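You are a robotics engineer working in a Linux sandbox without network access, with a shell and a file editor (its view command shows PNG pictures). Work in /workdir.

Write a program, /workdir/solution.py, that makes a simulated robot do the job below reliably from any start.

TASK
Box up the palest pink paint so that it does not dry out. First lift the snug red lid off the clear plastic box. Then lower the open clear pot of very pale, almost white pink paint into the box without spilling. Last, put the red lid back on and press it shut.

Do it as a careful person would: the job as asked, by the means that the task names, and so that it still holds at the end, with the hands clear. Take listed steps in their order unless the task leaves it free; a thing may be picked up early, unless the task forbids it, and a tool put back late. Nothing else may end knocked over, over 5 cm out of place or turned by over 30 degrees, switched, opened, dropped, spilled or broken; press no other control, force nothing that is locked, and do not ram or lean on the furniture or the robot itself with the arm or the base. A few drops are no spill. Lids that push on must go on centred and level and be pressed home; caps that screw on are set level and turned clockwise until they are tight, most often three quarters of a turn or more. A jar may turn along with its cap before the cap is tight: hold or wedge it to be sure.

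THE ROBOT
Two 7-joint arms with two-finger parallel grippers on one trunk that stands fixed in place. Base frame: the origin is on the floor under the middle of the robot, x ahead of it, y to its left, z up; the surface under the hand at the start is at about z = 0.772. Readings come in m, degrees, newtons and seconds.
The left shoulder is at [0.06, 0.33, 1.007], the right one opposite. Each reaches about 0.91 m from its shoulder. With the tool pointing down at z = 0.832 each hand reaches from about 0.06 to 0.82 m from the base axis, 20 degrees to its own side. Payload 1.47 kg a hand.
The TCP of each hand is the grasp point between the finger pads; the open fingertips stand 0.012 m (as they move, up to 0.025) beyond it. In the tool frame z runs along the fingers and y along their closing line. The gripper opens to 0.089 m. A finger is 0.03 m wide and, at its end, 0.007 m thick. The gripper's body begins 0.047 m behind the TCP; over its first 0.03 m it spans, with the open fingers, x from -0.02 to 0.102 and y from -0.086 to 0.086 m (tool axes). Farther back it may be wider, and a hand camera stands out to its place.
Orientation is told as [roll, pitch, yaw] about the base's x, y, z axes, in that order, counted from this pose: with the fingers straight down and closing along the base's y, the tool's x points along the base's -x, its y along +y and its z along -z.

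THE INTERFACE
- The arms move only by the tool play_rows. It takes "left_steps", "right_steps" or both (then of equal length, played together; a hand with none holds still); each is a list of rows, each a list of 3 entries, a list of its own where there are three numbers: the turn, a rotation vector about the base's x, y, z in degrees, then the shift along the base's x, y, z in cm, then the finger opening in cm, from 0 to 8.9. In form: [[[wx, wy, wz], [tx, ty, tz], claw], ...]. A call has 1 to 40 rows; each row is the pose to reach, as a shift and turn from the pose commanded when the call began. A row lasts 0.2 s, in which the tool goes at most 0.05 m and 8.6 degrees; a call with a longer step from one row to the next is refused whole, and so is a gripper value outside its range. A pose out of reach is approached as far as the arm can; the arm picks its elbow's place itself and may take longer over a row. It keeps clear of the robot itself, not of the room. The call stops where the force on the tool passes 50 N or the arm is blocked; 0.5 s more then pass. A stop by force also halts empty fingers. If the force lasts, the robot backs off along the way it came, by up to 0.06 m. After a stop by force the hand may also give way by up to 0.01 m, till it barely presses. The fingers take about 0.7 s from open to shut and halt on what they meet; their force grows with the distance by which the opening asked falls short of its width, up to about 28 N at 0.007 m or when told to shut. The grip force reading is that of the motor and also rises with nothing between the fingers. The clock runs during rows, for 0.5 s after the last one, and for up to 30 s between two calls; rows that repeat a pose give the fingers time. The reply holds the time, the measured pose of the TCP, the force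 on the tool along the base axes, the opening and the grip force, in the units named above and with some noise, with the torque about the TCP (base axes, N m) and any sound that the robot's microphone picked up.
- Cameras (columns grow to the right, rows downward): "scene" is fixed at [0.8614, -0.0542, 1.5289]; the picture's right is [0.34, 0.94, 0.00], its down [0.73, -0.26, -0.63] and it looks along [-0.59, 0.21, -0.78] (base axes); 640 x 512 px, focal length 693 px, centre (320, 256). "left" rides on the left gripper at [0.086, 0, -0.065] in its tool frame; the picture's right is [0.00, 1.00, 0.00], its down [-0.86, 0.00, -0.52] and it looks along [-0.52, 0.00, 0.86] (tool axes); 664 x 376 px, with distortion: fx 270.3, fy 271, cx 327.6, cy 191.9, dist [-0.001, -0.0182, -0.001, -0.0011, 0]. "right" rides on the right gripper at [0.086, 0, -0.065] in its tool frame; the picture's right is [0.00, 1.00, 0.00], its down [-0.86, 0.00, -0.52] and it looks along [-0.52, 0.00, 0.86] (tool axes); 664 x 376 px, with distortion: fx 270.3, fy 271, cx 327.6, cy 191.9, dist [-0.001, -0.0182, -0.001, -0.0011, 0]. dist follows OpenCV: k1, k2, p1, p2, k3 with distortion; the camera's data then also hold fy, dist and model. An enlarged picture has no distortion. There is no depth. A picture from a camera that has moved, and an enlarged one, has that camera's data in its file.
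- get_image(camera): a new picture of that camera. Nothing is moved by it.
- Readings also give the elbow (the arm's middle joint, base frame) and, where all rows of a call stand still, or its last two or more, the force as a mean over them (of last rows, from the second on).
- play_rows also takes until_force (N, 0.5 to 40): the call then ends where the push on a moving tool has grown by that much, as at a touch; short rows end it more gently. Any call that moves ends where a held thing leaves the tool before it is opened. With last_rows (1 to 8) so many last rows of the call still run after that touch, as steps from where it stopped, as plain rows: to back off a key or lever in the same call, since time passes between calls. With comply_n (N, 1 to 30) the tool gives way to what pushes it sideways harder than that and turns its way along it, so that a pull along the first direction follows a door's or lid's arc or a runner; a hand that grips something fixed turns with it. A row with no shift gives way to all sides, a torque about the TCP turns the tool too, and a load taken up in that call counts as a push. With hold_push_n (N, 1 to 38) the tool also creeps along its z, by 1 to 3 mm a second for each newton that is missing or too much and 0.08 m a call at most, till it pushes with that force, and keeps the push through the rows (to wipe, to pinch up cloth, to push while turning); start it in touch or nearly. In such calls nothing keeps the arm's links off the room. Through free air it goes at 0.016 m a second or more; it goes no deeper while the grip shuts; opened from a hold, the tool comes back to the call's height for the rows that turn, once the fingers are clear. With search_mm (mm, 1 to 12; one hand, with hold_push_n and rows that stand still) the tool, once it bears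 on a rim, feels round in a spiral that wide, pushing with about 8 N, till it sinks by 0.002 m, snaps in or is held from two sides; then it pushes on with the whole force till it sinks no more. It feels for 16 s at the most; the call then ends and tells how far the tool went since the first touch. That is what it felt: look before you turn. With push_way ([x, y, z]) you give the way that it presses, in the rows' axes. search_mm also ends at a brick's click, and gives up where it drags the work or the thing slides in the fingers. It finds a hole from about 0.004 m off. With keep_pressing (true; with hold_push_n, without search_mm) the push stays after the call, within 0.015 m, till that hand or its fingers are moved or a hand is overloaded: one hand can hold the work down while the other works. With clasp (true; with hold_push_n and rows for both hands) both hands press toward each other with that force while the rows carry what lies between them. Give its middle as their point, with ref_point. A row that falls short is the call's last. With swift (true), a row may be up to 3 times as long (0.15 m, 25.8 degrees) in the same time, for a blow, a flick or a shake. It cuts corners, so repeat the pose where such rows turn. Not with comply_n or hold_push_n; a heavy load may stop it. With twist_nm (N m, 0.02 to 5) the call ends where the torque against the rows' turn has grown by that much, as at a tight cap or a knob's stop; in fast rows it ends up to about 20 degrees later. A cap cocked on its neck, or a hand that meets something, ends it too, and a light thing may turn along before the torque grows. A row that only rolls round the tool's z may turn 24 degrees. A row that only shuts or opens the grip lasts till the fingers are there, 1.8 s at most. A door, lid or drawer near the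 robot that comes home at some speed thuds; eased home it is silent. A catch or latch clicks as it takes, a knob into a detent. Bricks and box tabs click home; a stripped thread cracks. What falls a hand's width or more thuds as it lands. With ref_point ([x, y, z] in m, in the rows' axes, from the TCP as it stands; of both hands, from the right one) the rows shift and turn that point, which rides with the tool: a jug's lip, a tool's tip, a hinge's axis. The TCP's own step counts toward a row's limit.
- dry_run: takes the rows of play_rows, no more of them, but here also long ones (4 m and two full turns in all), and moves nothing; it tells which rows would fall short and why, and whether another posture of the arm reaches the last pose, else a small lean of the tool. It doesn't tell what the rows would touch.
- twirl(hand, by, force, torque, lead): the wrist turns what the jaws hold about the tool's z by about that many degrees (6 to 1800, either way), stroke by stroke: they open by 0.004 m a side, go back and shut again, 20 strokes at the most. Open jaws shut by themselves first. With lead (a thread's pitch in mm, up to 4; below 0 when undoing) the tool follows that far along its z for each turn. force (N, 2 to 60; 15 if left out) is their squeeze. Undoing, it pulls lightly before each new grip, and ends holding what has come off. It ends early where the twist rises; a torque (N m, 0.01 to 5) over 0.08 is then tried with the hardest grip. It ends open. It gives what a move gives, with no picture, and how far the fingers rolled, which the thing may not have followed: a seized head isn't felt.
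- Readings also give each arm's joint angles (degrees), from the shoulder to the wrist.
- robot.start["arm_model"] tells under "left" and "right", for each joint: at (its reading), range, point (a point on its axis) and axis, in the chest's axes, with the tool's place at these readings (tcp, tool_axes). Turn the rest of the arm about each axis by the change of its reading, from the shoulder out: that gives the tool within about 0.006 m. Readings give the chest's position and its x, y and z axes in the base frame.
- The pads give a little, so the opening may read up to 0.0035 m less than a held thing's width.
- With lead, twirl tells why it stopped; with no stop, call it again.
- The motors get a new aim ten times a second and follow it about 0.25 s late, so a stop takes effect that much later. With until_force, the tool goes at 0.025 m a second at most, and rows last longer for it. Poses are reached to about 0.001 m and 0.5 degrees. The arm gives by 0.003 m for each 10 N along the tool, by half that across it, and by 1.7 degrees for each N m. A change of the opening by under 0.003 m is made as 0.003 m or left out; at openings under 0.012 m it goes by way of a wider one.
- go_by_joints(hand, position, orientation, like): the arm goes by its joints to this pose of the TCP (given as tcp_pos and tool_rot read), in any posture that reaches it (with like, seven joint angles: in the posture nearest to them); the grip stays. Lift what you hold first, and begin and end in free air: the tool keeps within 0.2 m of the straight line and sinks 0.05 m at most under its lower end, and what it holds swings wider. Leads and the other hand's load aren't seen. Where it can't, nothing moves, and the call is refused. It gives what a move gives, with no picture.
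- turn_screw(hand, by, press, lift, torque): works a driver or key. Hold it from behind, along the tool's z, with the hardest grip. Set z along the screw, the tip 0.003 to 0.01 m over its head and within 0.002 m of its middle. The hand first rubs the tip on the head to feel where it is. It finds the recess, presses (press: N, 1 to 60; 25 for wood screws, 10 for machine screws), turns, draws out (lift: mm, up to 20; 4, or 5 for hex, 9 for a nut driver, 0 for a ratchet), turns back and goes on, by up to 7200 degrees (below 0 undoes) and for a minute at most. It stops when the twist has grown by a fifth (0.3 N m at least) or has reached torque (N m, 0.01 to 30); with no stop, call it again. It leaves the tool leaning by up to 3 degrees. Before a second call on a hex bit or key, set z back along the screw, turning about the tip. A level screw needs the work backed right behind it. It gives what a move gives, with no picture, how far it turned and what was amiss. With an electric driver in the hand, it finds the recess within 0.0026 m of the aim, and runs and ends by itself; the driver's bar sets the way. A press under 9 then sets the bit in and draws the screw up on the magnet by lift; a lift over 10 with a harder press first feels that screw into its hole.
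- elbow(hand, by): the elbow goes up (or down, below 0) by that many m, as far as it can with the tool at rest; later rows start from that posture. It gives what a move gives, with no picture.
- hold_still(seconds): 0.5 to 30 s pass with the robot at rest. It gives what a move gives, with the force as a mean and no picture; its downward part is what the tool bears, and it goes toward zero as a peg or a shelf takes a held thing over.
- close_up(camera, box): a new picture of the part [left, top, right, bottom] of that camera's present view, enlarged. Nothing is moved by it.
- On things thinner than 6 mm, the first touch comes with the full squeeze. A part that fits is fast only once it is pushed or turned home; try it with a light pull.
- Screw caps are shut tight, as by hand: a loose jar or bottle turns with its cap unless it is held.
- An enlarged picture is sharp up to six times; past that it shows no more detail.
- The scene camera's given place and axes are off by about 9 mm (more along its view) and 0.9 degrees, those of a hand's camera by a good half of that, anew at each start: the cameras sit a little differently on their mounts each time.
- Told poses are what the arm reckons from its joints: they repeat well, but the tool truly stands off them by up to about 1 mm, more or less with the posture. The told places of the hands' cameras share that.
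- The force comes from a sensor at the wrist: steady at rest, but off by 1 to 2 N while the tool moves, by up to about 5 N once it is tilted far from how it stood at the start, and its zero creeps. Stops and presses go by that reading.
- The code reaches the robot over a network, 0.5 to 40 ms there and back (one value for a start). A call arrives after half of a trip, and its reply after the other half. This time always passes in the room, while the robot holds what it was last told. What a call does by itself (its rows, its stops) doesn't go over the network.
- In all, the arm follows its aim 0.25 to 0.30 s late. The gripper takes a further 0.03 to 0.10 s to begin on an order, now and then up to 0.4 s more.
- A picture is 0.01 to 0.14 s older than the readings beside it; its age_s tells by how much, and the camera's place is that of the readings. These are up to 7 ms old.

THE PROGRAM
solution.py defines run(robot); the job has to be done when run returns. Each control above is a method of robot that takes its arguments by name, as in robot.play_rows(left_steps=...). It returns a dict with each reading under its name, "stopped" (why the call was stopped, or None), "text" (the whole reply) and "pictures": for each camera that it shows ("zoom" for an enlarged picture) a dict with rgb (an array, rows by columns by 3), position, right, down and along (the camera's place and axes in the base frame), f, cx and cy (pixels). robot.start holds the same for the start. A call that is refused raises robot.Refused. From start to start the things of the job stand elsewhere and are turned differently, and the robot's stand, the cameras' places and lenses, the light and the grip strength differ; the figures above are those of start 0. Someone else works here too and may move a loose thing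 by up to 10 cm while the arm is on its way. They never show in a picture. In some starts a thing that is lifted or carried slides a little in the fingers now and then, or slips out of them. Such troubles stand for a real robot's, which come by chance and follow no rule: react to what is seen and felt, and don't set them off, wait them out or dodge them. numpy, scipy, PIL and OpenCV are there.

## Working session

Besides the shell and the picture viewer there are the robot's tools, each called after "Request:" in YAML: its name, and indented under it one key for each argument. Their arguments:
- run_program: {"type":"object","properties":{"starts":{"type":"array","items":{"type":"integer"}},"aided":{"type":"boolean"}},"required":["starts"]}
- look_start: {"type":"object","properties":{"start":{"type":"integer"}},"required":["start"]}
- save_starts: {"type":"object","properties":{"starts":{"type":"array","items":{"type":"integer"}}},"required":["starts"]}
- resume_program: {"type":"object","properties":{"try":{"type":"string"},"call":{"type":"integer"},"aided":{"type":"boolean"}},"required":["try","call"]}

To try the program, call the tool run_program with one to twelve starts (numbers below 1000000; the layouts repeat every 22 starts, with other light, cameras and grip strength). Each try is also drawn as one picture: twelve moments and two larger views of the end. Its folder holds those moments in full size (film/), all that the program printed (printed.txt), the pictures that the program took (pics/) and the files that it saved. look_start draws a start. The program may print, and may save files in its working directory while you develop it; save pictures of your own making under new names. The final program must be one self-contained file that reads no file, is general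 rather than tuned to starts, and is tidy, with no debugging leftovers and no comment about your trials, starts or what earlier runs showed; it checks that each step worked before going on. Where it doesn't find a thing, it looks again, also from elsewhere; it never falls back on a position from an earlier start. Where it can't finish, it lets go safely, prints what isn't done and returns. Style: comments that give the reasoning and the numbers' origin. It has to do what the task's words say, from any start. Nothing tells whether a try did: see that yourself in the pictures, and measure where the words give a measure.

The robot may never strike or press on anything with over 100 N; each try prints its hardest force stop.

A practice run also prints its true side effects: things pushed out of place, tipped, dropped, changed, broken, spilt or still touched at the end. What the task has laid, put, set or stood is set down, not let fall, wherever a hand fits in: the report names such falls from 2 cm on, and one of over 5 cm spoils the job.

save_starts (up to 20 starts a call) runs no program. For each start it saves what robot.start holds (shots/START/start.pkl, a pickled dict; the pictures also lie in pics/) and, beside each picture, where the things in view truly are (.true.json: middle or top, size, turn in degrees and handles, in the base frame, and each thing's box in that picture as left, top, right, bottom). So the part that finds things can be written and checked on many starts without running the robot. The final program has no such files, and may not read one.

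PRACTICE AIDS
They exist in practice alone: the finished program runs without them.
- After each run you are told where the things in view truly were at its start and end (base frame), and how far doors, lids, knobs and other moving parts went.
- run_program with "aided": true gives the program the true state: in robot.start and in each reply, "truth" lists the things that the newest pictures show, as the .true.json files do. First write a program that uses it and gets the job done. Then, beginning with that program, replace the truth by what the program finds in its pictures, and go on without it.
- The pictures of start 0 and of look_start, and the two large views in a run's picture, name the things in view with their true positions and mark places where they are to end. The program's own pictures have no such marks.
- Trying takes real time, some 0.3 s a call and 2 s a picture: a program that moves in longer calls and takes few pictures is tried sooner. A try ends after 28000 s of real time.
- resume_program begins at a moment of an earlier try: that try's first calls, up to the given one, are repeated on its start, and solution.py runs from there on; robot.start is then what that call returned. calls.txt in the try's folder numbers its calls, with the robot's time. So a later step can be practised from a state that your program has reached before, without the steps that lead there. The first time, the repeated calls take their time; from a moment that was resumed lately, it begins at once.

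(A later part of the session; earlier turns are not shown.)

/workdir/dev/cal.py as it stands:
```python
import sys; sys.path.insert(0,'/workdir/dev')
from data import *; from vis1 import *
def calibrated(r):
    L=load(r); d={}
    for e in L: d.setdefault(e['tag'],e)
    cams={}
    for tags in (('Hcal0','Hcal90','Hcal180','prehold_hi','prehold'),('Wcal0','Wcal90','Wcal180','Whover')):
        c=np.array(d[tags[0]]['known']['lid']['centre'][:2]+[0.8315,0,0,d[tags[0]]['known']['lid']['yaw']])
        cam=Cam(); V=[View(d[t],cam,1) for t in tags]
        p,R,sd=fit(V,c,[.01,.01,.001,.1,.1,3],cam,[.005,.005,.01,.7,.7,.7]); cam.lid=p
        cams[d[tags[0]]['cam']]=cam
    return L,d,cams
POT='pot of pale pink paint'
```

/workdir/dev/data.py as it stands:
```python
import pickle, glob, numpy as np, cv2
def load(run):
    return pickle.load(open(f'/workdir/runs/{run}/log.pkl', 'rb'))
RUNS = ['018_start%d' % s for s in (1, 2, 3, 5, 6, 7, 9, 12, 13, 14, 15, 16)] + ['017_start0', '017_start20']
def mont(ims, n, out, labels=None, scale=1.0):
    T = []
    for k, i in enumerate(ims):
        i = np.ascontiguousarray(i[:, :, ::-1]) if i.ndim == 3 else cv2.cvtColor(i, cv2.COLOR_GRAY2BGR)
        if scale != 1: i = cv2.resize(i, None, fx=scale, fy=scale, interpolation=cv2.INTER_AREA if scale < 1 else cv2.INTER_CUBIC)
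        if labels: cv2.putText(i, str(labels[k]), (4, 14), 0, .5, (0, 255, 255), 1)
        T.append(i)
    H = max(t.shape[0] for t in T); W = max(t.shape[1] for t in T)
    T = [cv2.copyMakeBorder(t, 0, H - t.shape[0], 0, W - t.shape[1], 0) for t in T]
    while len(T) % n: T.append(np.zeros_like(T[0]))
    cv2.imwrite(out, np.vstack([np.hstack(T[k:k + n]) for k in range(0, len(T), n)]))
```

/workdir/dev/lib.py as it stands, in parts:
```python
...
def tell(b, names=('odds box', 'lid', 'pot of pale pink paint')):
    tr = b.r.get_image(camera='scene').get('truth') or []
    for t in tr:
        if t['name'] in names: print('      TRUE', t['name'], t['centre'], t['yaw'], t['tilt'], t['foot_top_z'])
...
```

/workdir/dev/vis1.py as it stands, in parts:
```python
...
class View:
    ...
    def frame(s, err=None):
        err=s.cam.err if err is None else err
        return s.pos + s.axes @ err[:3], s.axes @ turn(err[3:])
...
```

View /tmp/m.png

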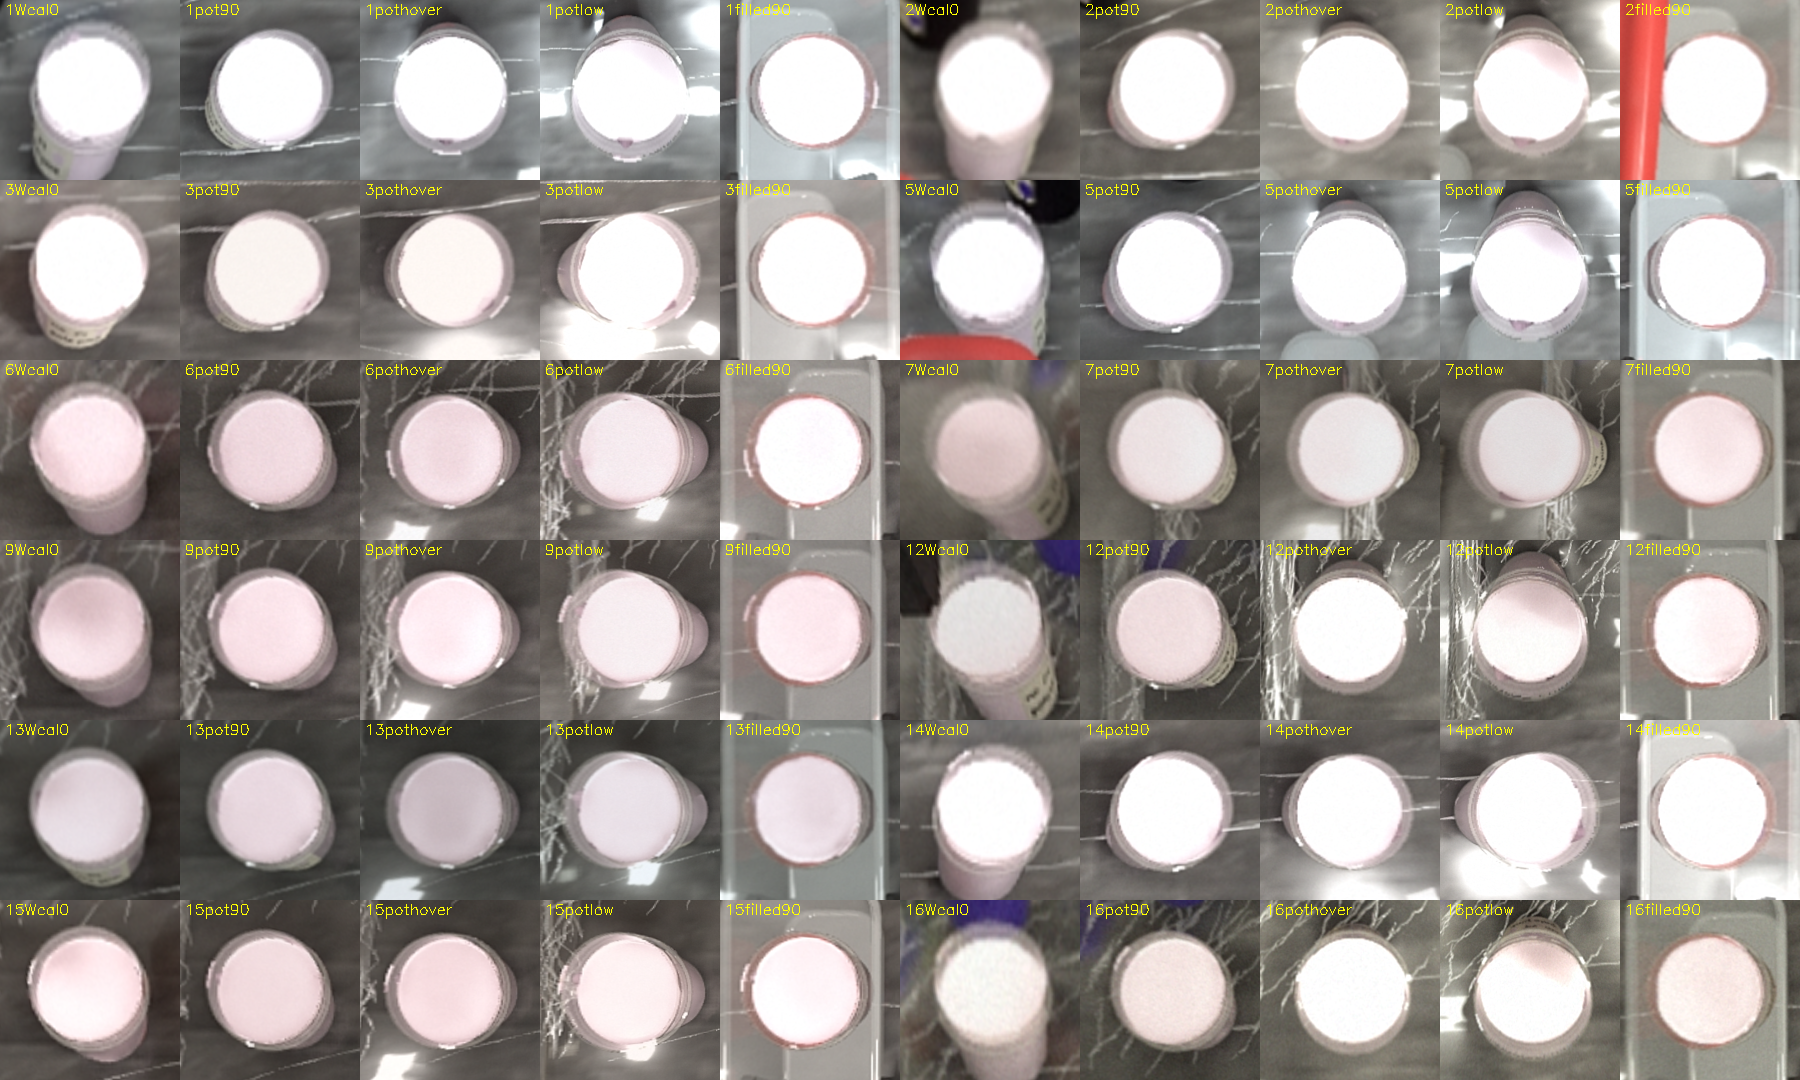

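```bash
cd /workdir/dev && cat > t4.py <<'E'
from cal import *
ims=[];lab=[]
for r in RUNS[:12]:
    L=load(r); d={}
    for e in L: d.setdefault(e['tag'],e)
    ims.append(d['filledH']['pic']['rgb']); lab.append(r)
mont(ims,3,'/tmp/m.png',lab,0.95)
E
python3 t4.py
```

```text
(no output)
```

View /tmp/m.png

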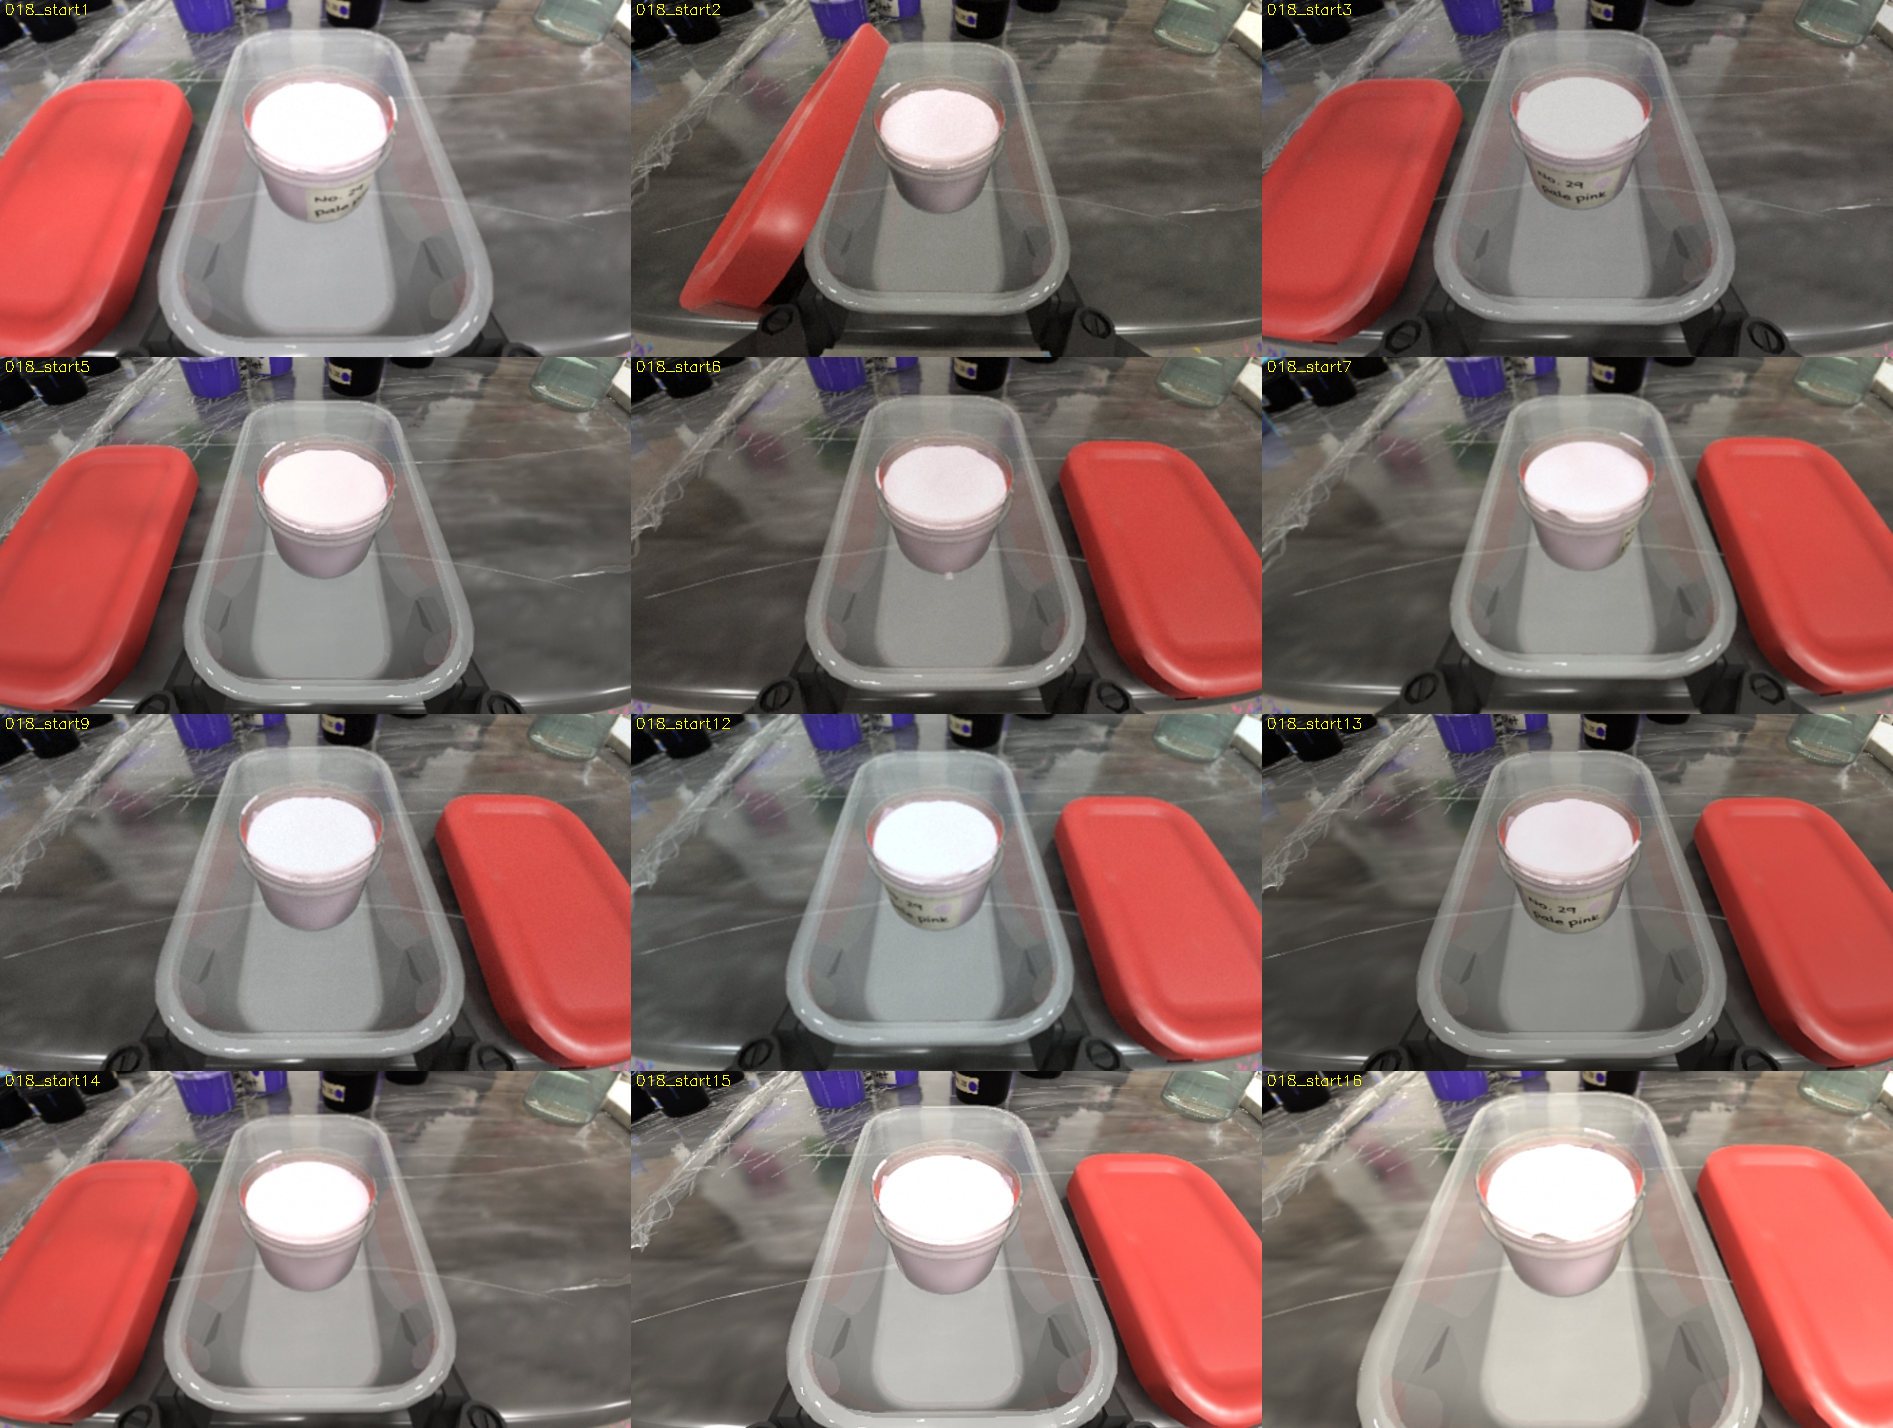

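```bash
mkdir -p /workdir/src && cd /workdir/src && cat > a_vision.py <<'E'
"""Box up the palest pink paint: lid off, pot in, lid back on and pressed shut.

The empty box is so light that it would come up with its snug lid, so one hand (the holder)
grips its near end all the time while the other (the worker) moves the lid and the pot.
Everything is located by fitting its known outline to the edges in the hand cameras' pictures.

A pose is [x, y, z, roll, pitch, yaw] in the base frame, in metres and degrees.
"""
from collections import namedtuple

import cv2
import numpy as np
from scipy.ndimage import gaussian_filter1d, map_coordinates
from scipy.spatial.transform import Rotation


# ------------------------------------------------------------------------------------ geometry

def pose(x=0.0, y=0.0, z=0.0, roll=0.0, pitch=0.0, yaw=0.0):
    return np.array([x, y, z, roll, pitch, yaw], float)


def rotation(angles):
    return Rotation.from_euler('xyz', angles, degrees=True).as_matrix()


def place(points, frame):
    """Base coordinates of points that are given in a frame."""
    return points @ rotation(frame[3:]).T + frame[:3]


def compose(frame, local):
    """The base pose of a pose that is given in a frame."""
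    turned = Rotation.from_matrix(rotation(frame[3:]) @ rotation(local[3:]))
    return np.r_[place(local[:3], frame), turned.as_euler('xyz', degrees=True)]


def relative(frame, other):
    """A base pose as seen from a frame; the inverse of compose."""
    back = rotation(frame[3:]).T
    turned = Rotation.from_matrix(back @ rotation(other[3:]))
    return np.r_[back @ (other[:3] - frame[:3]), turned.as_euler('xyz', degrees=True)]


def level(frame, z):
    """The same place and heading, but level and at the height z."""
    return pose(frame[0], frame[1], z, yaw=frame[5])


def tilt(frame):
    return np.degrees(np.arccos(min(1.0, rotation(frame[3:])[2, 2])))


def apart(a, b):
    return np.hypot(a[0] - b[0], a[1] - b[1])


def ring(half_x, half_y, radius, z):
    """Points round a rectangle with rounded corners (a circle if the radius fills it)."""
    arc = np.radians(np.linspace(0, 90, 9))
    corners = []
    for quarter, (sx, sy) in enumerate(((1, 1), (-1, 1), (-1, -1), (1, -1))):
        angle = arc + quarter * np.pi / 2
        corners.append(np.c_[sx * (half_x - radius) + radius * np.cos(angle),
                             sy * (half_y - radius) + radius * np.sin(angle), np.full(len(arc), z)])
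    return np.vstack(corners)


# -------------------------------------------------------------------------------------- things

# A shape is the convex hull of its points. In the named shade it is lighter than what lies round it.
Shape = namedtuple('Shape', 'points shade')

TABLE_Z = 0.772
LID_ON_BOX_Z = TABLE_Z + 0.0595     # middle of the shut lid; the box's pose is told by this point too
LID_ON_TABLE_Z = TABLE_Z + 0.013
PAINT_Z = TABLE_Z + 0.046           # surface of the paint in the standing pot
PAINT_RADIUS = 0.031

# The lid is 170 x 98 x 17 mm, with 29 mm corners and a top edge rounded by 4.6 x 3 mm.
LID = Shape(np.vstack([ring(0.085, 0.049, 0.0293, -0.0085)] +
                      [ring(0.085 - inset, 0.049 - inset, 0.0293 - inset, 0.0055 + rise)
                       for inset, rise in ((0, 0), (0.00035, 0.00115), (0.00135, 0.0021),
                                           (0.00285, 0.0028), (0.0046, 0.003))]), 'red')
RIM = Shape(np.vstack([ring(0.081, 0.045, 0.025, z) for z in (-0.001, 0.001)]), 'white')
PAINT = Shape(ring(PAINT_RADIUS, PAINT_RADIUS, PAINT_RADIUS, 0.0), 'white')


# -------------------------------------------------------------------------------------- seeing

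class Camera:
    """How a camera truly sits against its told place: a pose in its own axes."""

    def __init__(self):
        self.error = pose()


class View:
    """One picture and the place that it was taken from."""

    def __init__(self, picture, camera, position):
        self.camera = camera
        self.position = np.array(position, float)
        self.axes = np.column_stack([picture['right'], picture['down'], picture['along']])
        self.focal = np.array([picture['f'], picture.get('fy', picture['f'])])
        self.centre = np.array([picture['cx'], picture['cy']]) - 0.5    # pixel 0 has its middle at 0.5
        self.distortion = picture.get('dist', [0.0] * 5)
        self.rgb = picture['rgb'].astype(np.float32)
        self.shades = {'red': self.rgb[..., 0] - self.rgb[..., 1:].mean(2), 'white': self.rgb.min(2)}

    def rays(self, points, error=None):
        """Where points lie in an ideal picture of focal length 1."""
        error = self.camera.error if error is None else error
        seen = ((points - self.position) @ self.axes - error[:3]) @ rotation(error[3:])
        return seen[..., :2] / np.maximum(seen[..., 2:], 0.005)

    def project(self, points, error=None):
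        k1, k2, p1, p2, k3 = self.distortion
        x, y = np.moveaxis(self.rays(points, error), -1, 0)
        r2 = np.minimum(x * x + y * y, 2.5)     # beyond the picture's corners the lens formula folds back
        gain = 1 + r2 * (k1 + r2 * (k2 + r2 * k3))
        return self.centre + self.focal * np.stack([x * gain + 2 * p1 * x * y + p2 * (r2 + 2 * x * x),
                                                    y * gain + 2 * p2 * x * y + p1 * (r2 + 2 * y * y)], -1)

    def shows(self, pixels, margin=4):
        return np.all((pixels > margin) & (pixels < np.array(self.rgb.shape[1::-1]) - 1 - margin), -1)

    def from_above(self, z):
        """The picture redrawn on the cells of GRID at the height z; NaN where it shows nothing."""
        pixels = self.project(np.dstack([GRID, np.full(GRID.shape[:2], z)]))
        flat = cv2.remap(self.rgb, pixels.astype(np.float32), None, cv2.INTER_LINEAR)
        flat[~self.shows(pixels, 1)] = np.nan
        return flat

    def edges(self, shape, frame, reach):
        """Look across the expected outline, reach pixels each way, for the steepest fall in shade.

        Gives the outline's points that have such an edge, the edges' pixels, their normals, and
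        how many points of the outline lie in the picture.
        """
        hull = cv2.convexHull(self.rays(place(shape.points, frame)).astype(np.float32), returnPoints=False)
        corners = shape.points[np.r_[hull[:, 0], hull[0, 0]]]
        sides = np.diff(corners, axis=0)
        run = np.r_[0, np.cumsum(np.linalg.norm(sides, axis=1))]
        along = (np.arange(160) + 0.5) / 160 * run[-1]
        side = np.searchsorted(run, along) - 1
        points = corners[side] + sides[side] * ((along - run[side]) / np.diff(run)[side])[:, None]
        pixels = self.project(place(points, frame))
        tangents = self.project(place(points + 0.01 * sides[side], frame)) - pixels
        tangents /= np.linalg.norm(tangents, axis=1, keepdims=True) + 1e-12
        usable = self.shows(pixels)
        if shape is LID:    # a flap, 66 mm wide, hangs from each end and hides the lower edge there
            usable &= (points[:, 2] > 0.003) | (abs(points[:, 1]) > 0.033)
        points, pixels, tangents = points[usable], pixels[usable], tangents[usable]
        normals = tangents[:, ::-1] * [1, -1]

        steps = np.arange(-reach - 3, reach + 3.1, 0.5)     # 3 px more for the smoothing to work on
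        probes = pixels[:, None] + normals[:, None] * steps[:, None]
        profile = np.mean([map_coordinates(self.shades[shape.shade], (probes + k * tangents[:, None]).T[::-1],
                                           order=1, mode='nearest').T for k in (-1.5, 0, 1.5)], 0)
        fall = -2 * gaussian_filter1d(profile, 2, axis=1, order=1, mode='nearest')     # grey levels a pixel
        best = np.argmax(fall[:, 6:-6], 1) + 6
        before, peak, after = (fall[np.arange(len(best)), best + k] for k in (-1, 0, 1))
        vertex = 0.5 * (before - after) / np.minimum(before - 2 * peak + after, -1e-6)
        found = pixels + normals * (steps[best] + 0.5 * vertex)[:, None]
        sharp = (peak > 4) & (peak >= before) & (peak >= after) & self.shows(found)   # grain stays under 4
        return points[sharp], found[sharp], normals[sharp], len(points)


CELL = 0.002
GRID = np.stack(np.meshgrid(np.arange(0.2, 0.95, CELL), np.arange(-0.5, 0.5, CELL), indexing='ij'), -1)

# support: for each view, the share of the outline in the picture that has an edge within a pixel.
# doubt: the standard error of each entry of the pose.
Fit = namedtuple('Fit', 'pose support doubt')

STANDING = pose(0.02, 0.02, 0.001, 0.1, 0.1, 10)    # how far a guess may be off for a thing on the table
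LOOSE = pose(0.02, 0.02, 0.02, 15, 15, 15)          # and for one that may hang or lie askew
FIXED = pose()
MOUNT = pose(0.005, 0.005, 0.01, 0.6, 0.6, 0.6)     # the stated error of a hand camera's place


def fit(shape, views, guess, spread, reach=16, camera=None):
    """Move the shape from its guessed pose till its outline lies on the edges in all views.

    With a camera, the error of that camera's mount is solved for as well, and stored in it.
    """
    start = np.r_[guess, camera.error if camera else FIXED]
    scale = np.r_[spread, MOUNT if camera else FIXED]
    free = np.diag(scale)[scale > 0]
    shift = np.zeros(len(free))     # from the start, in units of the spread

    def misses(values):
        return [((view.project(place(points, values[:6]), values[6:] if view.camera is camera else None)
                  - found) * normals).sum(1) for view, (points, found, normals, _) in zip(views, matches)]

    for pixels in [r for r in (48, 32, 16, 16, 8, 4, 2, 2) if r <= reach]:
        matches = [view.edges(shape, (start + shift @ free)[:6], pixels) for view in views]
        for _ in range(3):      # Gauss-Newton with Cauchy weights, so that fingers and glints count little
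            values = start + shift @ free
            miss = np.concatenate(misses(values))
            slopes = np.array([(np.concatenate(misses(values + 1e-4 * way)) - miss) / 1e-4 for way in free])
            weights = 1 / (1 + (miss / (pixels / 4)) ** 2)
            information = (slopes * weights) @ slopes.T + np.eye(len(free))
            shift -= np.linalg.solve(information, slopes @ (weights * miss) + shift)
        if camera:
            camera.error = (start + shift @ free)[6:]
    values = start + shift @ free
    support = [np.sum(abs(miss) < 1) / max(match[3], 40) for miss, match in zip(misses(values), matches)]
    return Fit(values[:6], np.array(support), (np.sqrt(np.diag(np.linalg.inv(information))) @ free)[:6])


def red_patch(view, z):
    """Pose of the largest red patch, taken to lie at the height z; None if it is too small for the lid."""
    red, green, blue = np.moveaxis(np.nan_to_num(view.from_above(z)), -1, 0)
    excess = red - (green + blue) / 2
    # The lid's red exceeds its green and blue, which are alike, by about half; its mirror image
    # in the steel table and the pink pictures stay under a third.
    mask = (excess > 0.33 * red) & (excess > 30) & (abs(green - blue) < 0.35 * excess)
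    contours, _ = cv2.findContours(mask.astype(np.uint8), cv2.RETR_EXTERNAL, cv2.CHAIN_APPROX_NONE)
    patch = max(contours, key=cv2.contourArea, default=None)
    if patch is None or cv2.contourArea(patch) * CELL ** 2 < 0.003:     # a fifth of the lid's top
        return None
    corners = GRID[0, 0] + CELL * cv2.boxPoints(cv2.minAreaRect(patch))[:, ::-1]
    dx, dy = max(corners[1] - corners[0], corners[2] - corners[1], key=np.linalg.norm)
    return pose(*corners.mean(0), z, yaw=(np.degrees(np.arctan2(dy, dx)) + 90) % 180 - 90)


def find_lid(view):
    """The lid wherever it may lie: on the box, on the table, or leaning on the box (at about 45 degrees)."""
    fits = []
    halfway = (LID_ON_BOX_Z + LID_ON_TABLE_Z) / 2
    for z, roll in ((LID_ON_BOX_Z, 0), (LID_ON_TABLE_Z, 0), (halfway, 45), (halfway, -45)):
        patch = red_patch(view, z)
        if patch is not None:
            fits.append(fit(LID, [view], patch + pose(roll=roll), LOOSE, reach=32))
    return max(fits, key=lambda found: found.support[0], default=None)


def paint_marks(view):
    """For each cell of GRID, how much it looks like the middle of a disc of very pale paint.

    The mark is the step in brightness across the disc's edge that three quarters of the edge
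    reach, times the paleness (least over greatest colour channel). NaN where the view can't tell.
    """
    flat = view.from_above(PAINT_Z)
    light = np.log(flat.min(2) + 10)

    def beside(radius, angle):
        return np.roll(light, np.round(-radius / CELL * np.array([np.cos(angle), np.sin(angle)])).astype(int), (0, 1))

    steps = np.array([beside(PAINT_RADIUS - 0.004, angle) - beside(PAINT_RADIUS + 0.005, angle)
                      for angle in np.radians(np.arange(0, 360, 15))])
    colour = cv2.blur(np.nan_to_num(flat), (15, 15))
    paleness = colour.min(2) / (colour.max(2) + 1)
    # Almost white paint has a paleness over 0.8; lilac, the next palest, about 0.6.
    marks = np.sort(steps, 0)[6] * np.clip((paleness - 0.65) / 0.15, 0, 1)
    return np.where(np.isnan(steps).any(0), np.nan, marks)
E
cd ../dev && cat > cal2.py <<'E'
import sys; sys.path.insert(0,'/workdir/dev'); sys.path.insert(0,'/workdir/src')
from data import *; from a_vision import *
import a_vision as av, time
np.set_printoptions(suppress=True,linewidth=220)
POT='pot of pale pink paint'
def fmt(p): return np.round(np.r_[p[:3]*1000,p[3:]],2)
def mk(e,cams):
    cam=cams.setdefault(e['cam'],Camera()); pic=e['pic']
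    axes=np.column_stack([pic['right'], pic['down'], pic['along']]); tcp=np.array(e['rd'][e['cam']+'_tcp_pos'])
    if not hasattr(cam,'mount'): cam.mount=axes.T@(pic['position']-tcp)
    return View(pic,cam,tcp+axes@cam.mount)
def calibrated(r):
    L=load(r); d={}
    for e in L: d.setdefault(e['tag'],e)
    cams={}
    for tags in (('Hcal0','Hcal90','Hcal180','prehold_hi','prehold'),('Wcal0','Wcal90','Wcal180','Whover')):
        c=np.array(d[tags[0]]['known']['lid']['centre'][:2]+[0.8315,0,0,d[tags[0]]['known']['lid']['yaw']])
        V=[mk(d[t],cams) for t in tags]; cam=V[0].camera
        cam.fit=fit(LID,V,c,STANDING,32,cam)
    return L,d,cams
E
cat > t5.py <<'E'
from cal2 import *
from scipy.optimize import least_squares
for r in RUNS[:12]:
    t0=time.time(); L,d,cams=calibrated(r); t1=time.time()
    out=[]
    V=[mk(d[t],cams) for t in ('Wcal0','pot90','pothover','potlow')]
    p=np.array(d['pot90']['known'][POT]['centre'])
    best=[]
    for rad in (0.030,0.0305,0.031,0.0315,0.032):
        S=Shape(ring(rad,rad,rad,0),'white')
        f=fit(S,V,pose(p[0],p[1],PAINT_Z),pose(.01,.01,.01),8)
        best.append((round(f.support.mean(),2),round(f.pose[2],4)))
    print(r,round(t1-t0,2),best,[ (np.round(1000*(g.pose[:2]-p[:2]),1),round(g.support[0],2)) for g in [fit(PAINT,[v],pose(p[0],p[1],PAINT_Z),pose(.01,.01),8) for v in V]])
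E
python3 t5.py | sed 's/np.float64//g; s/array//g'
```

```text
018_start1 0.38 [((0.38), (0.8198)), ((0.45), (0.8195)), ((0.57), (0.8188)), ((0.66), (0.8181)), ((0.64), (0.8175))] [(([0.9, 0.1]), (0.71)), (([0.8, 0.7]), (0.59)), (([ 0.9, -0.5]), (0.57)), (([-0.3,  0.8]), (0.46))]
018_start2 0.48 [((0.37), (0.8201)), ((0.43), (0.8197)), ((0.54), (0.8193)), ((0.65), (0.8187)), ((0.64), (0.818))] [(([ 1.9, -1.3]), (0.68)), (([ 0.9, -0.6]), (0.44)), (([ 1.8, -0.1]), (0.32)), (([0.4, 0.1]), (0.52))]
018_start3 0.43 [((0.5), (0.8237)), ((0.56), (0.8223)), ((0.64), (0.8209)), ((0.56), (0.8195)), ((0.51), (0.8179))] [(([1.4, 1.1]), (0.61)), (([0.2, 1.9]), (0.69)), (([0.1, 0.1]), (0.75)), (([ 0.3, -0.7]), (0.5))]
018_start5 0.45 [((0.4), (0.8199)), ((0.47), (0.8194)), ((0.57), (0.8187)), ((0.72), (0.8183)), ((0.72), (0.8178))] [(([0.5, 0.8]), (0.74)), (([-0.4,  0.9]), (0.73)), (([0.3, 0.9]), (0.42)), (([0.2, 1.6]), (0.33))]
018_start6 0.41 [((0.62), (0.8214)), ((0.64), (0.8202)), ((0.65), (0.8188)), ((0.58), (0.8176)), ((0.49), (0.8162))] [(([ 2.3, -0.2]), (0.74)), (([ 0.4, -0.6]), (0.72)), (([-0.4, -0.6]), (0.79)), (([-0. , -0.2]), (0.59))]
018_start7 0.43 [((0.44), (0.8211)), ((0.56), (0.8198)), ((0.62), (0.8185)), ((0.7), (0.8176)), ((0.67), (0.8164))] [(([0.2, 0.9]), (0.64)), (([0.7, 0. ]), (0.72)), (([ 0.8, -0.8]), (0.6)), (([0.9, 0.2]), (0.75))]
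018_start9 0.37 [((0.52), (0.8222)), ((0.65), (0.8209)), ((0.7), (0.8196)), ((0.7), (0.8184)), ((0.64), (0.8174))] [(([ 1.7, -0.1]), (0.75)), (([ 1.1, -0.5]), (0.72)), (([ 0.5, -0. ]), (0.64)), (([0.6, 0.5]), (0.6))]
018_start12 0.44 [((0.45), (0.8199)), ((0.54), (0.8193)), ((0.68), (0.8186)), ((0.73), (0.818)), ((0.65), (0.8174))] [(([1.1, 1.2]), (0.61)), (([0.8, 0.8]), (0.74)), (([0.8, 1. ]), (0.67)), (([0.3, 0.4]), (0.61))]
018_start13 0.39 [((0.43), (0.8215)), ((0.57), (0.8201)), ((0.68), (0.8186)), ((0.72), (0.8173)), ((0.68), (0.8161))] [(([0.3, 0.3]), (0.65)), (([0.8, 0.1]), (0.69)), (([0.8, 0. ]), (0.72)), (([0.4, 0.3]), (0.56))]
018_start14 0.4 [((0.4), (0.822)), ((0.5), (0.8208)), ((0.6), (0.8194)), ((0.7), (0.8179)), ((0.66), (0.8163))] [(([-0.6, -0.5]), (0.68)), (([-0.2,  0.4]), (0.76)), (([-0.2,  1. ]), (0.61)), (([-0. ,  0.8]), (0.45))]
018_start15 0.44 [((0.49), (0.8229)), ((0.6), (0.8216)), ((0.66), (0.8201)), ((0.67), (0.8187)), ((0.59), (0.8174))] [(([0.9, 1. ]), (0.71)), (([0.5, 0.1]), (0.7)), (([0. , 0.7]), (0.7)), (([-0.5,  1.2]), (0.65))]
018_start16 0.37 [((0.44), (0.82)), ((0.53), (0.8192)), ((0.63), (0.8185)), ((0.73), (0.8179)), ((0.69), (0.8173))] [(([ 0.2, -0.8]), (0.65)), (([-0.1, -1.3]), (0.69)), (([ 0.6, -1.7]), (0.46)), (([-0.6, -1.5]), (0.71))]
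```

```bash
cd /workdir/dev && sed -i 's/^PAINT_RADIUS = 0.031$/PAINT_RADIUS = 0.0315/' ../src/a_vision.py && cat > t6.py <<'E'
from cal2 import *
tags=('Hcal0','Hcal90','Hcal180','prehold_hi','Wcal0','Wcal90','Wcal180','pot90','pothover','potlow','filled90','filledH')
print(tags)
for r in RUNS:
    try: L,d,cams=calibrated(r)
    except KeyError: continue
    s=''
    for t in tags:
        t0=time.time(); m=paint_marks(mk(d[t],cams)); dt=time.time()-t0
        p=np.array(d[t]['known'][POT]['centre'][:2]); D=np.linalg.norm(GRID-p,axis=2)
        a=m[D<0.006]; a=np.nanmax(a) if (~np.isnan(a)).any() else np.nan
        mm=np.where((D>0.03)&~np.isnan(m),m,-1); k=np.unravel_index(mm.argmax(),mm.shape)
        s+=' %5.2f/%4.2f'%(a,mm.max())
        if mm.max()>0.2: s+=str(np.round(GRID[k]-cams[L[0]['cam']].fit.pose[:2],2))
    print(r[4:].ljust(8),s)
print(dt)
E
python3 t6.py
```

```text
('Hcal0', 'Hcal90', 'Hcal180', 'prehold_hi', 'Wcal0', 'Wcal90', 'Wcal180', 'pot90', 'pothover', 'potlow', 'filled90', 'filledH')
start1     0.37/0.14   nan/0.14   nan/0.12  0.35/0.13  0.44/0.12  0.40/0.12   nan/0.14  0.55/0.18  0.51/0.15  0.30/0.15  0.30/0.08  0.35/0.08
start2     0.38/0.15   nan/0.21[-0.32  0.29]   nan/0.15  0.49/0.14  0.41/0.14  0.37/0.09   nan/0.17  0.57/0.16  0.46/0.14  0.40/0.23[0.18 0.03]  0.40/0.10  0.51/0.12
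start3     0.37/0.13   nan/0.25[0.34 0.2 ]   nan/0.12  0.36/0.15  0.48/0.16  0.46/0.24[ 0.19 -0.44]  0.54/0.13  0.52/0.13  0.48/0.12  0.23/0.13  0.31/0.10  0.30/0.14
start5     0.28/0.14  0.34/0.18   nan/0.11  0.46/0.12  0.48/0.16  0.33/0.12   nan/0.10  0.48/0.13  0.34/0.14  0.32/0.14  0.29/0.07  0.47/0.13
start6     0.38/0.13   nan/0.12   nan/0.14  0.54/0.27[0.43 0.11]  0.47/0.14  0.52/0.12   nan/0.17  0.74/0.14  0.59/0.16  0.41/0.15  0.44/0.14  0.46/0.10
start7     0.34/0.12   nan/0.13   nan/0.12  0.51/0.16  0.37/0.14  0.37/0.13   nan/0.16  0.60/0.15  0.55/0.16  0.44/0.12  0.52/0.22[0.34 0.27]  0.44/0.11
start9     0.36/0.14   nan/0.10  0.20/0.09  0.48/0.15  0.56/0.15  0.50/0.12  0.68/0.18  0.59/0.13  0.52/0.16  0.36/0.13  0.50/0.11  0.43/0.08
start12    0.04/0.11   nan/0.18   nan/0.10  0.42/0.14  0.40/0.13  0.49/0.14   nan/0.20  0.69/0.15  0.58/0.16  0.53/0.18  0.54/0.13  0.40/0.10
start13    0.52/0.11   nan/0.08  0.55/0.11  0.57/0.14  0.67/0.16  0.64/0.42[0.4  0.44]  0.76/0.17  0.67/0.19  0.66/0.16  0.42/0.12  0.50/0.14  0.42/0.11
start14    0.37/0.19   nan/0.35[0.39 0.2 ]   nan/0.13  0.36/0.23[0.37 0.43]  0.46/0.21[0.27 0.07]  0.51/0.10   nan/0.15  0.59/0.15  0.46/0.13  0.26/0.15  0.22/0.10  0.42/0.15
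start15    0.51/0.13   nan/0.09  0.39/0.10  0.43/0.14  0.65/0.14  0.62/0.13  0.70/0.15  0.60/0.13  0.61/0.12  0.38/0.13  0.51/0.15  0.34/0.13
start16    0.34/0.14   nan/0.11   nan/0.15  0.42/0.13  0.47/0.15  0.47/0.18   nan/0.16  0.67/0.37[-0.32  0.29]  0.63/0.17  0.49/0.18  0.51/0.21[0.3  0.29]  0.32/0.07
start0     0.04/0.14   nan/0.10   nan/0.16  0.48/0.26[0.38 0.43]  0.40/0.14  0.41/0.13   nan/0.18  0.67/0.16  0.61/0.15  0.40/0.10  0.49/0.14  0.42/0.07
start20    0.45/0.13   nan/0.14   nan/0.15  0.44/0.15  0.43/0.16  0.53/0.09   nan/0.17  0.71/0.17  0.57/0.19  0.51/0.14  0.38/0.20  0.38/0.09
0.09235715866088867
```

```bash
cd /workdir/dev && cat > t7.py <<'E'
from cal2 import *
import warnings; warnings.simplefilter('ignore')
def parts(view):
    flat = view.from_above(PAINT_Z)
    light = np.log(flat.min(2) + 10)
    def beside(radius, angle):
        return np.roll(light, np.round(-radius / CELL * np.array([np.cos(angle), np.sin(angle)])).astype(int), (0, 1))
    steps = np.array([beside(PAINT_RADIUS - 0.004, angle) - beside(PAINT_RADIUS + 0.005, angle) for angle in np.radians(np.arange(0, 360, 15))])
    colour = cv2.blur(np.nan_to_num(flat), (15, 15))
    bad=np.isnan(steps).any(0)
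    return np.where(bad[...,None],np.nan,np.dstack([np.sort(steps,0)[6],colour.min(2)/(colour.max(2)+1),colour]))
for r in RUNS:
    L,d,cams=calibrated(r)
    P=np.array([parts(mk(d[t],cams)) for t in ('Hcal0','Hcal90','Hcal180','Wcal0','Wcal90','Wcal180')])
    n=(~np.isnan(P[...,0])).sum(0); M=np.nanmean(P,0); S=np.where(n>=2,M[...,0],-1)
    p=np.array(L[0]['known'][POT]['centre'][:2]); c=cams[L[0]['cam']].fit.pose[:2]
    s=r[4:].ljust(8)
    for k in range(4):
        i=np.unravel_index(S.argmax(),S.shape)
        s+=' |%s %s n%d %.2f p%.2f %s'%('*' if np.linalg.norm(GRID[i]-p)<0.005 else ' ',np.round(GRID[i]-c,2),n[i],S[i],M[i][1],M[i][2:].astype(int))
        S[np.linalg.norm(GRID-GRID[i],axis=2)<0.04]=-1
    print(s)
E
python3 t7.py; cd ..; cat shots/*/pics/*.true.json | grep -o '"name": "[^"]*"' | sort | uniq -c | sort -rn | head -40
```

```text
start1   |* [ 0.13 -0.12] n3 0.38 p0.99 [254 252 253] |  [0.25 0.39] n3 0.22 p0.61 [ 60  75 115] |  [ 0.32 -0.04] n2 0.16 p0.61 [182 150 246] |  [0.35 0.32] n3 0.13 p0.57 [ 47  62 105]
start2   |* [ 0.15 -0.08] n3 0.38 p0.98 [248 244 244] |  [ 0.32 -0.04] n2 0.15 p0.62 [185 148 239] |  [0.27 0.33] n3 0.14 p0.52 [32 40 65] |  [0.34 0.38] n3 0.11 p0.58 [47 56 84]
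start3   |* [ 0.06 -0.11] n4 0.44 p0.96 [237 231 230] |  [ 0.32 -0.05] n2 0.13 p0.67 [199 160 237] |  [ 0.19 -0.44] n2 0.12 p0.99 [254 254 252] |  [0.31 0.47] n2 0.09 p0.61 [136 201 220]
start5   |* [ 0.14 -0.01] n4 0.34 p0.95 [231 221 223] |  [0.25 0.39] n3 0.27 p0.65 [ 62  74 107] |  [ 0.32 -0.05] n2 0.15 p0.63 [182 152 242] |  [0.27 0.33] n3 0.13 p0.42 [30 39 69]
start6   |* [0.08 0.11] n3 0.44 p0.94 [254 240 244] |  [ 0.32 -0.05] n2 0.22 p0.61 [186 147 238] |  [ 0.4 -0.1] n2 0.20 p0.66 [190 155 233] |  [0.35 0.32] n3 0.18 p0.67 [46 51 76]
start7   |* [0.09 0.2 ] n3 0.35 p0.91 [218 204 205] |  [ 0.32 -0.04] n2 0.16 p0.63 [178 144 227] |  [0.25 0.39] n3 0.16 p0.62 [ 65  78 115] |  [0.27 0.07] n2 0.10 p0.94 [127 122 127]
start9   |* [0.04 0.14] n4 0.47 p0.93 [245 230 233] |  [ 0.32 -0.05] n2 0.22 p0.64 [188 151 234] |  [0.25 0.39] n3 0.15 p0.64 [ 68  79 116] |  [0.36 0.32] n3 0.12 p0.74 [40 43 59]
start12  |* [0.13 0.17] n3 0.29 p0.96 [211 208 208] |  [ 0.32 -0.04] n2 0.18 p0.62 [175 144 228] |  [0.25 0.39] n3 0.14 p0.66 [ 65  76 104] |  [0.17 0.4 ] n3 0.09 p0.57 [121 143 211]
start13  |* [0.03 0.11] n5 0.58 p0.96 [242 236 240] |  [ 0.32 -0.04] n2 0.18 p0.60 [170 137 226] |  [0.25 0.4 ] n3 0.17 p0.65 [ 73  88 131] |  [0.33 0.38] n3 0.13 p0.50 [46 58 93]
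start14  |* [ 0.11 -0.11] n3 0.41 p0.97 [251 246 247] |  [ 0.32 -0.05] n2 0.16 p0.64 [199 161 249] |  [0.25 0.38] n3 0.14 p0.67 [54 61 85] |  [0.35 0.32] n3 0.14 p0.48 [ 50  63 107]
start15  |* [0.03 0.13] n5 0.51 p0.96 [251 242 243] |  [ 0.32 -0.05] n2 0.20 p0.61 [191 151 245] |  [0.36 0.33] n3 0.18 p0.72 [43 46 63] |  [0.25 0.39] n3 0.15 p0.64 [ 64  74 107]
start16  |* [0.14 0.11] n3 0.42 p0.96 [245 241 238] |  [ 0.32 -0.05] n2 0.20 p0.64 [195 155 238] |  [0.26 0.33] n3 0.14 p0.65 [45 53 75] |  [0.35 0.33] n3 0.09 p0.69 [41 45 60]
start0   |* [0.11 0.17] n3 0.26 p0.94 [187 182 193] |  [0.25 0.39] n3 0.24 p0.63 [ 70  88 133] |  [ 0.32 -0.05] n2 0.21 p0.59 [161 135 225] |  [0.26 0.34] n3 0.09 p0.58 [37 47 73]
start20  |* [ 0.14 -0.12] n3 0.47 p0.99 [245 243 244] |  [0.25 0.39] n2 0.30 p0.49 [ 83 106 169] |  [ 0.32 -0.04] n3 0.13 p0.58 [176 136 234] |  [0.17 0.39] n2 0.11 p0.60 [131 151 221]
    120 "name": "pot of pale pink paint"
    120 "name": "odds box"
    120 "name": "lid"
     57 "name": "pot of violet paint"
     54 "name": "finished canvas"
     21 "name": "rinse jar"
      3 "name": "pot of purple paint"
```

```bash
cd /workdir/dev && cat > t8.py <<'E'
from cal2 import *
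from scipy.optimize import minimize
D=[]
for r in RUNS:
    L,d,cams=calibrated(r); H=cams[L[0]['cam']]; W=cams[d['Wcal0']['cam']]
    seat=fit(LID,[mk(d['Wcal180'],cams),mk(d['Whover'],cams)],W.fit.pose,STANDING,8).pose
    f=fit(LID,[mk(d['held'],cams)],seat,FIXED,32,H)
    D.append((r,seat,[mk(d[t],cams) for t in ('openH','filledH')],d,cams))
    print(r,fmt(seat),f.support)
def shape(p): return Shape(np.vstack([ring(p[0],p[1],p[2],z) for z in (p[3],p[4])]),'white')
p=np.array([0.081,0.045,0.025,-0.001,0.001])
def match(v,S,fr,reach):
    return v.edges(S,fr,reach)
def cost(p,reach):
    S=shape(p); c=0
    for r,seat,V,d,cams in D:
        pts,found,n,N=V[0].edges(S,seat,reach)
        m=((V[0].project(place(pts,seat))-found)*n).sum(1)
        c+=(np.log1p((m/1.0)**2).sum()+(N-len(m))*np.log1p(reach**2))/N
    return c/len(D)
for reach in (8,4):
    o=minimize(lambda x:cost(x/1000,reach),p*1000,method='Nelder-Mead',options=dict(initial_simplex=p*1000+np.vstack([np.zeros(5),np.eye(5)*1.0]),xatol=.02,fatol=1e-4,maxfev=400)); p=o.x/1000; print(o.x,o.fun)
S=shape(p)
for r,seat,V,d,cams in D:
    s=r[4:].ljust(8)
    for v,t in zip(V,('openH','filledH')):
        f=fit(S,[v],seat,pose(.005,.005,.001,.3,.3,3),16); k=d[t]['known']['odds box']; k0=d['held']['known']['odds box']
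        s+=' | %s %.2f true %s %s %s'%(fmt(relative(seat,f.pose)),f.support[0],np.round(1000*(np.array(k['centre'])-k0['centre'])),k['yaw']-k0['yaw'],k['tilt'])
    print(s)
print(fmt(f.doubt))
E
python3 t8.py
```

```text
018_start1 [530.86 -49.21 831.45  -0.     0.04  -0.27] [0.9037037]
018_start2 [531.65 -50.58 831.3    0.     0.07  -0.63] [1.]
018_start3 [579.85   0.58 831.07  -0.01  -0.06   0.69] [0.97037037]
018_start5 [529.6    1.   831.58  -0.     0.1   -0.36] [1.]
018_start6 [480.64 -51.23 831.67  -0.08  -0.15   0.27] [1.]
018_start7 [480.8   -0.52 831.7   -0.    -0.03   0.25] [0.98496241]
018_start9 [480.44  -0.87 831.58   0.03   0.07  -0.18] [0.97014925]
018_start12 [580.84  -0.79 831.52  -0.02   0.08   0.52] [0.99270073]
018_start13 [531.03 -50.33 831.66   0.01   0.19   0.68] [0.97777778]
018_start14 [530.62  49.67 831.37  -0.02   0.08  -0.26] [0.98540146]
018_start15 [479.74   0.03 831.36   0.02   0.06  -0.34] [0.98518519]
018_start16 [529.71 -52.16 831.34   0.02   0.15   0.16] [0.8046875]
017_start0 [480.01  50.59 831.48   0.03   0.07  -0.15] [0.98540146]
017_start20 [579.18  51.31 831.27   0.04   0.02   0.01] [0.93181818]
[81.4733886  45.08861803 26.10078119 -1.34444148  0.16663759] 0.7232000800581503
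[81.66888117 45.09626829 26.4670961  -1.63800296  0.17111096] 0.6688484825426239
start1   | [ 0.02  0.56 -0.05 -0.08  0.02 -0.08] 0.97 true [-1.  1.  0.] 0.0 0 | [-0.07  0.6  -0.18 -0.09  0.06 -0.01] 0.91 true [-1.  1.  0.] 0.0 0
start2   | [-0.12  0.17  0.19 -0.    0.    0.1 ] 0.62 true [0. 0. 0.] 0.0 0 | [ 0.18 -0.44 -1.06 -0.07 -0.71  0.49] 0.63 true [0. 0. 0.] 0.0 0
start3   | [ 0.53  0.33  0.09 -0.15  0.08 -0.  ] 0.88 true [0. 0. 0.] 0.0 0 | [ 0.45  0.34  0.1  -0.11 -0.    0.01] 0.93 true [0. 0. 0.] 0.0 0
start5   | [-0.03  0.32 -0.37 -0.07  0.14  0.05] 0.88 true [-1.  1.  0.] 0.0 0 | [-0.15  0.3  -0.39 -0.07  0.02  0.03] 0.94 true [-1.  1.  0.] 0.0 0
start6   | [ 0.68  0.75 -0.36 -0.05  0.2   0.17] 0.97 true [0. 1. 0.] 0.0 0 | [ 0.62  0.72 -0.52 -0.09  0.19  0.15] 0.96 true [0. 1. 0.] 0.0 0
start7   | [-0.23 -0.06  0.23 -0.15  0.09  0.06] 0.92 true [0. 0. 0.] 0.0 0 | [-0.22 -0.03  0.13 -0.18  0.05  0.09] 0.90 true [0. 0. 0.] 0.0 0
start9   | [ 0.69  0.08  0.27 -0.22  0.17  0.06] 0.94 true [ 0. -1.  0.] 0.0 0 | [ 0.58  0.05  0.13 -0.19  0.06  0.1 ] 0.94 true [ 0. -1.  0.] 0.0 0
start12  | [-0.3   0.03  0.22 -0.13  0.08  0.09] 0.95 true [-1.  0.  0.] 0.0 0 | [-0.36  0.02  0.23 -0.11  0.09  0.06] 0.95 true [-1.  0.  0.] 0.0 0
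start13  | [-0.28  0.01 -0.29 -0.17  0.15  0.05] 0.97 true [0. 0. 0.] 0.0 0 | [-0.36 -0.   -0.37 -0.18  0.12  0.08] 0.94 true [0. 0. 0.] 0.0 0
start14  | [ 0.12  0.37 -0.18 -0.09  0.05 -0.05] 0.98 true [0. 1. 0.] 0.0 0 | [ 0.16  0.55 -0.22 -0.08  0.01  0.03] 0.97 true [0. 1. 0.] 0.0 0
start15  | [ 0.68  0.48 -0.01 -0.15  0.12  0.01] 0.94 true [1. 0. 0.] 0.0 0 | [ 0.66  0.33 -0.08 -0.17 -0.01  0.  ] 0.96 true [1. 0. 0.] 0.0 0
start16  | [ 0.07  0.06 -0.09 -0.14  0.04  0.2 ] 0.90 true [0. 1. 0.] 0.0 0 | [-0.06  0.07 -0.11 -0.2   0.    0.17] 0.94 true [0. 1. 0.] 0.0 0
start0   | [ 0.57 -0.21 -0.06 -0.09  0.09  0.04] 0.93 true [0. 0. 0.] 0.0 0 | [ 0.48 -0.22 -0.02 -0.11  0.    0.02] 0.94 true [0. 0. 0.] 0.0 0
start20  | [ 0.29  0.36  0.   -0.15  0.03  0.03] 0.98 true [0. 0. 0.] 1.0 0 | [ 0.09  0.41 -0.12 -0.12  0.03  0.1 ] 0.95 true [0. 0. 0.] 1.0 0
[0.11 0.12 0.06 0.2  0.07 0.07]
```

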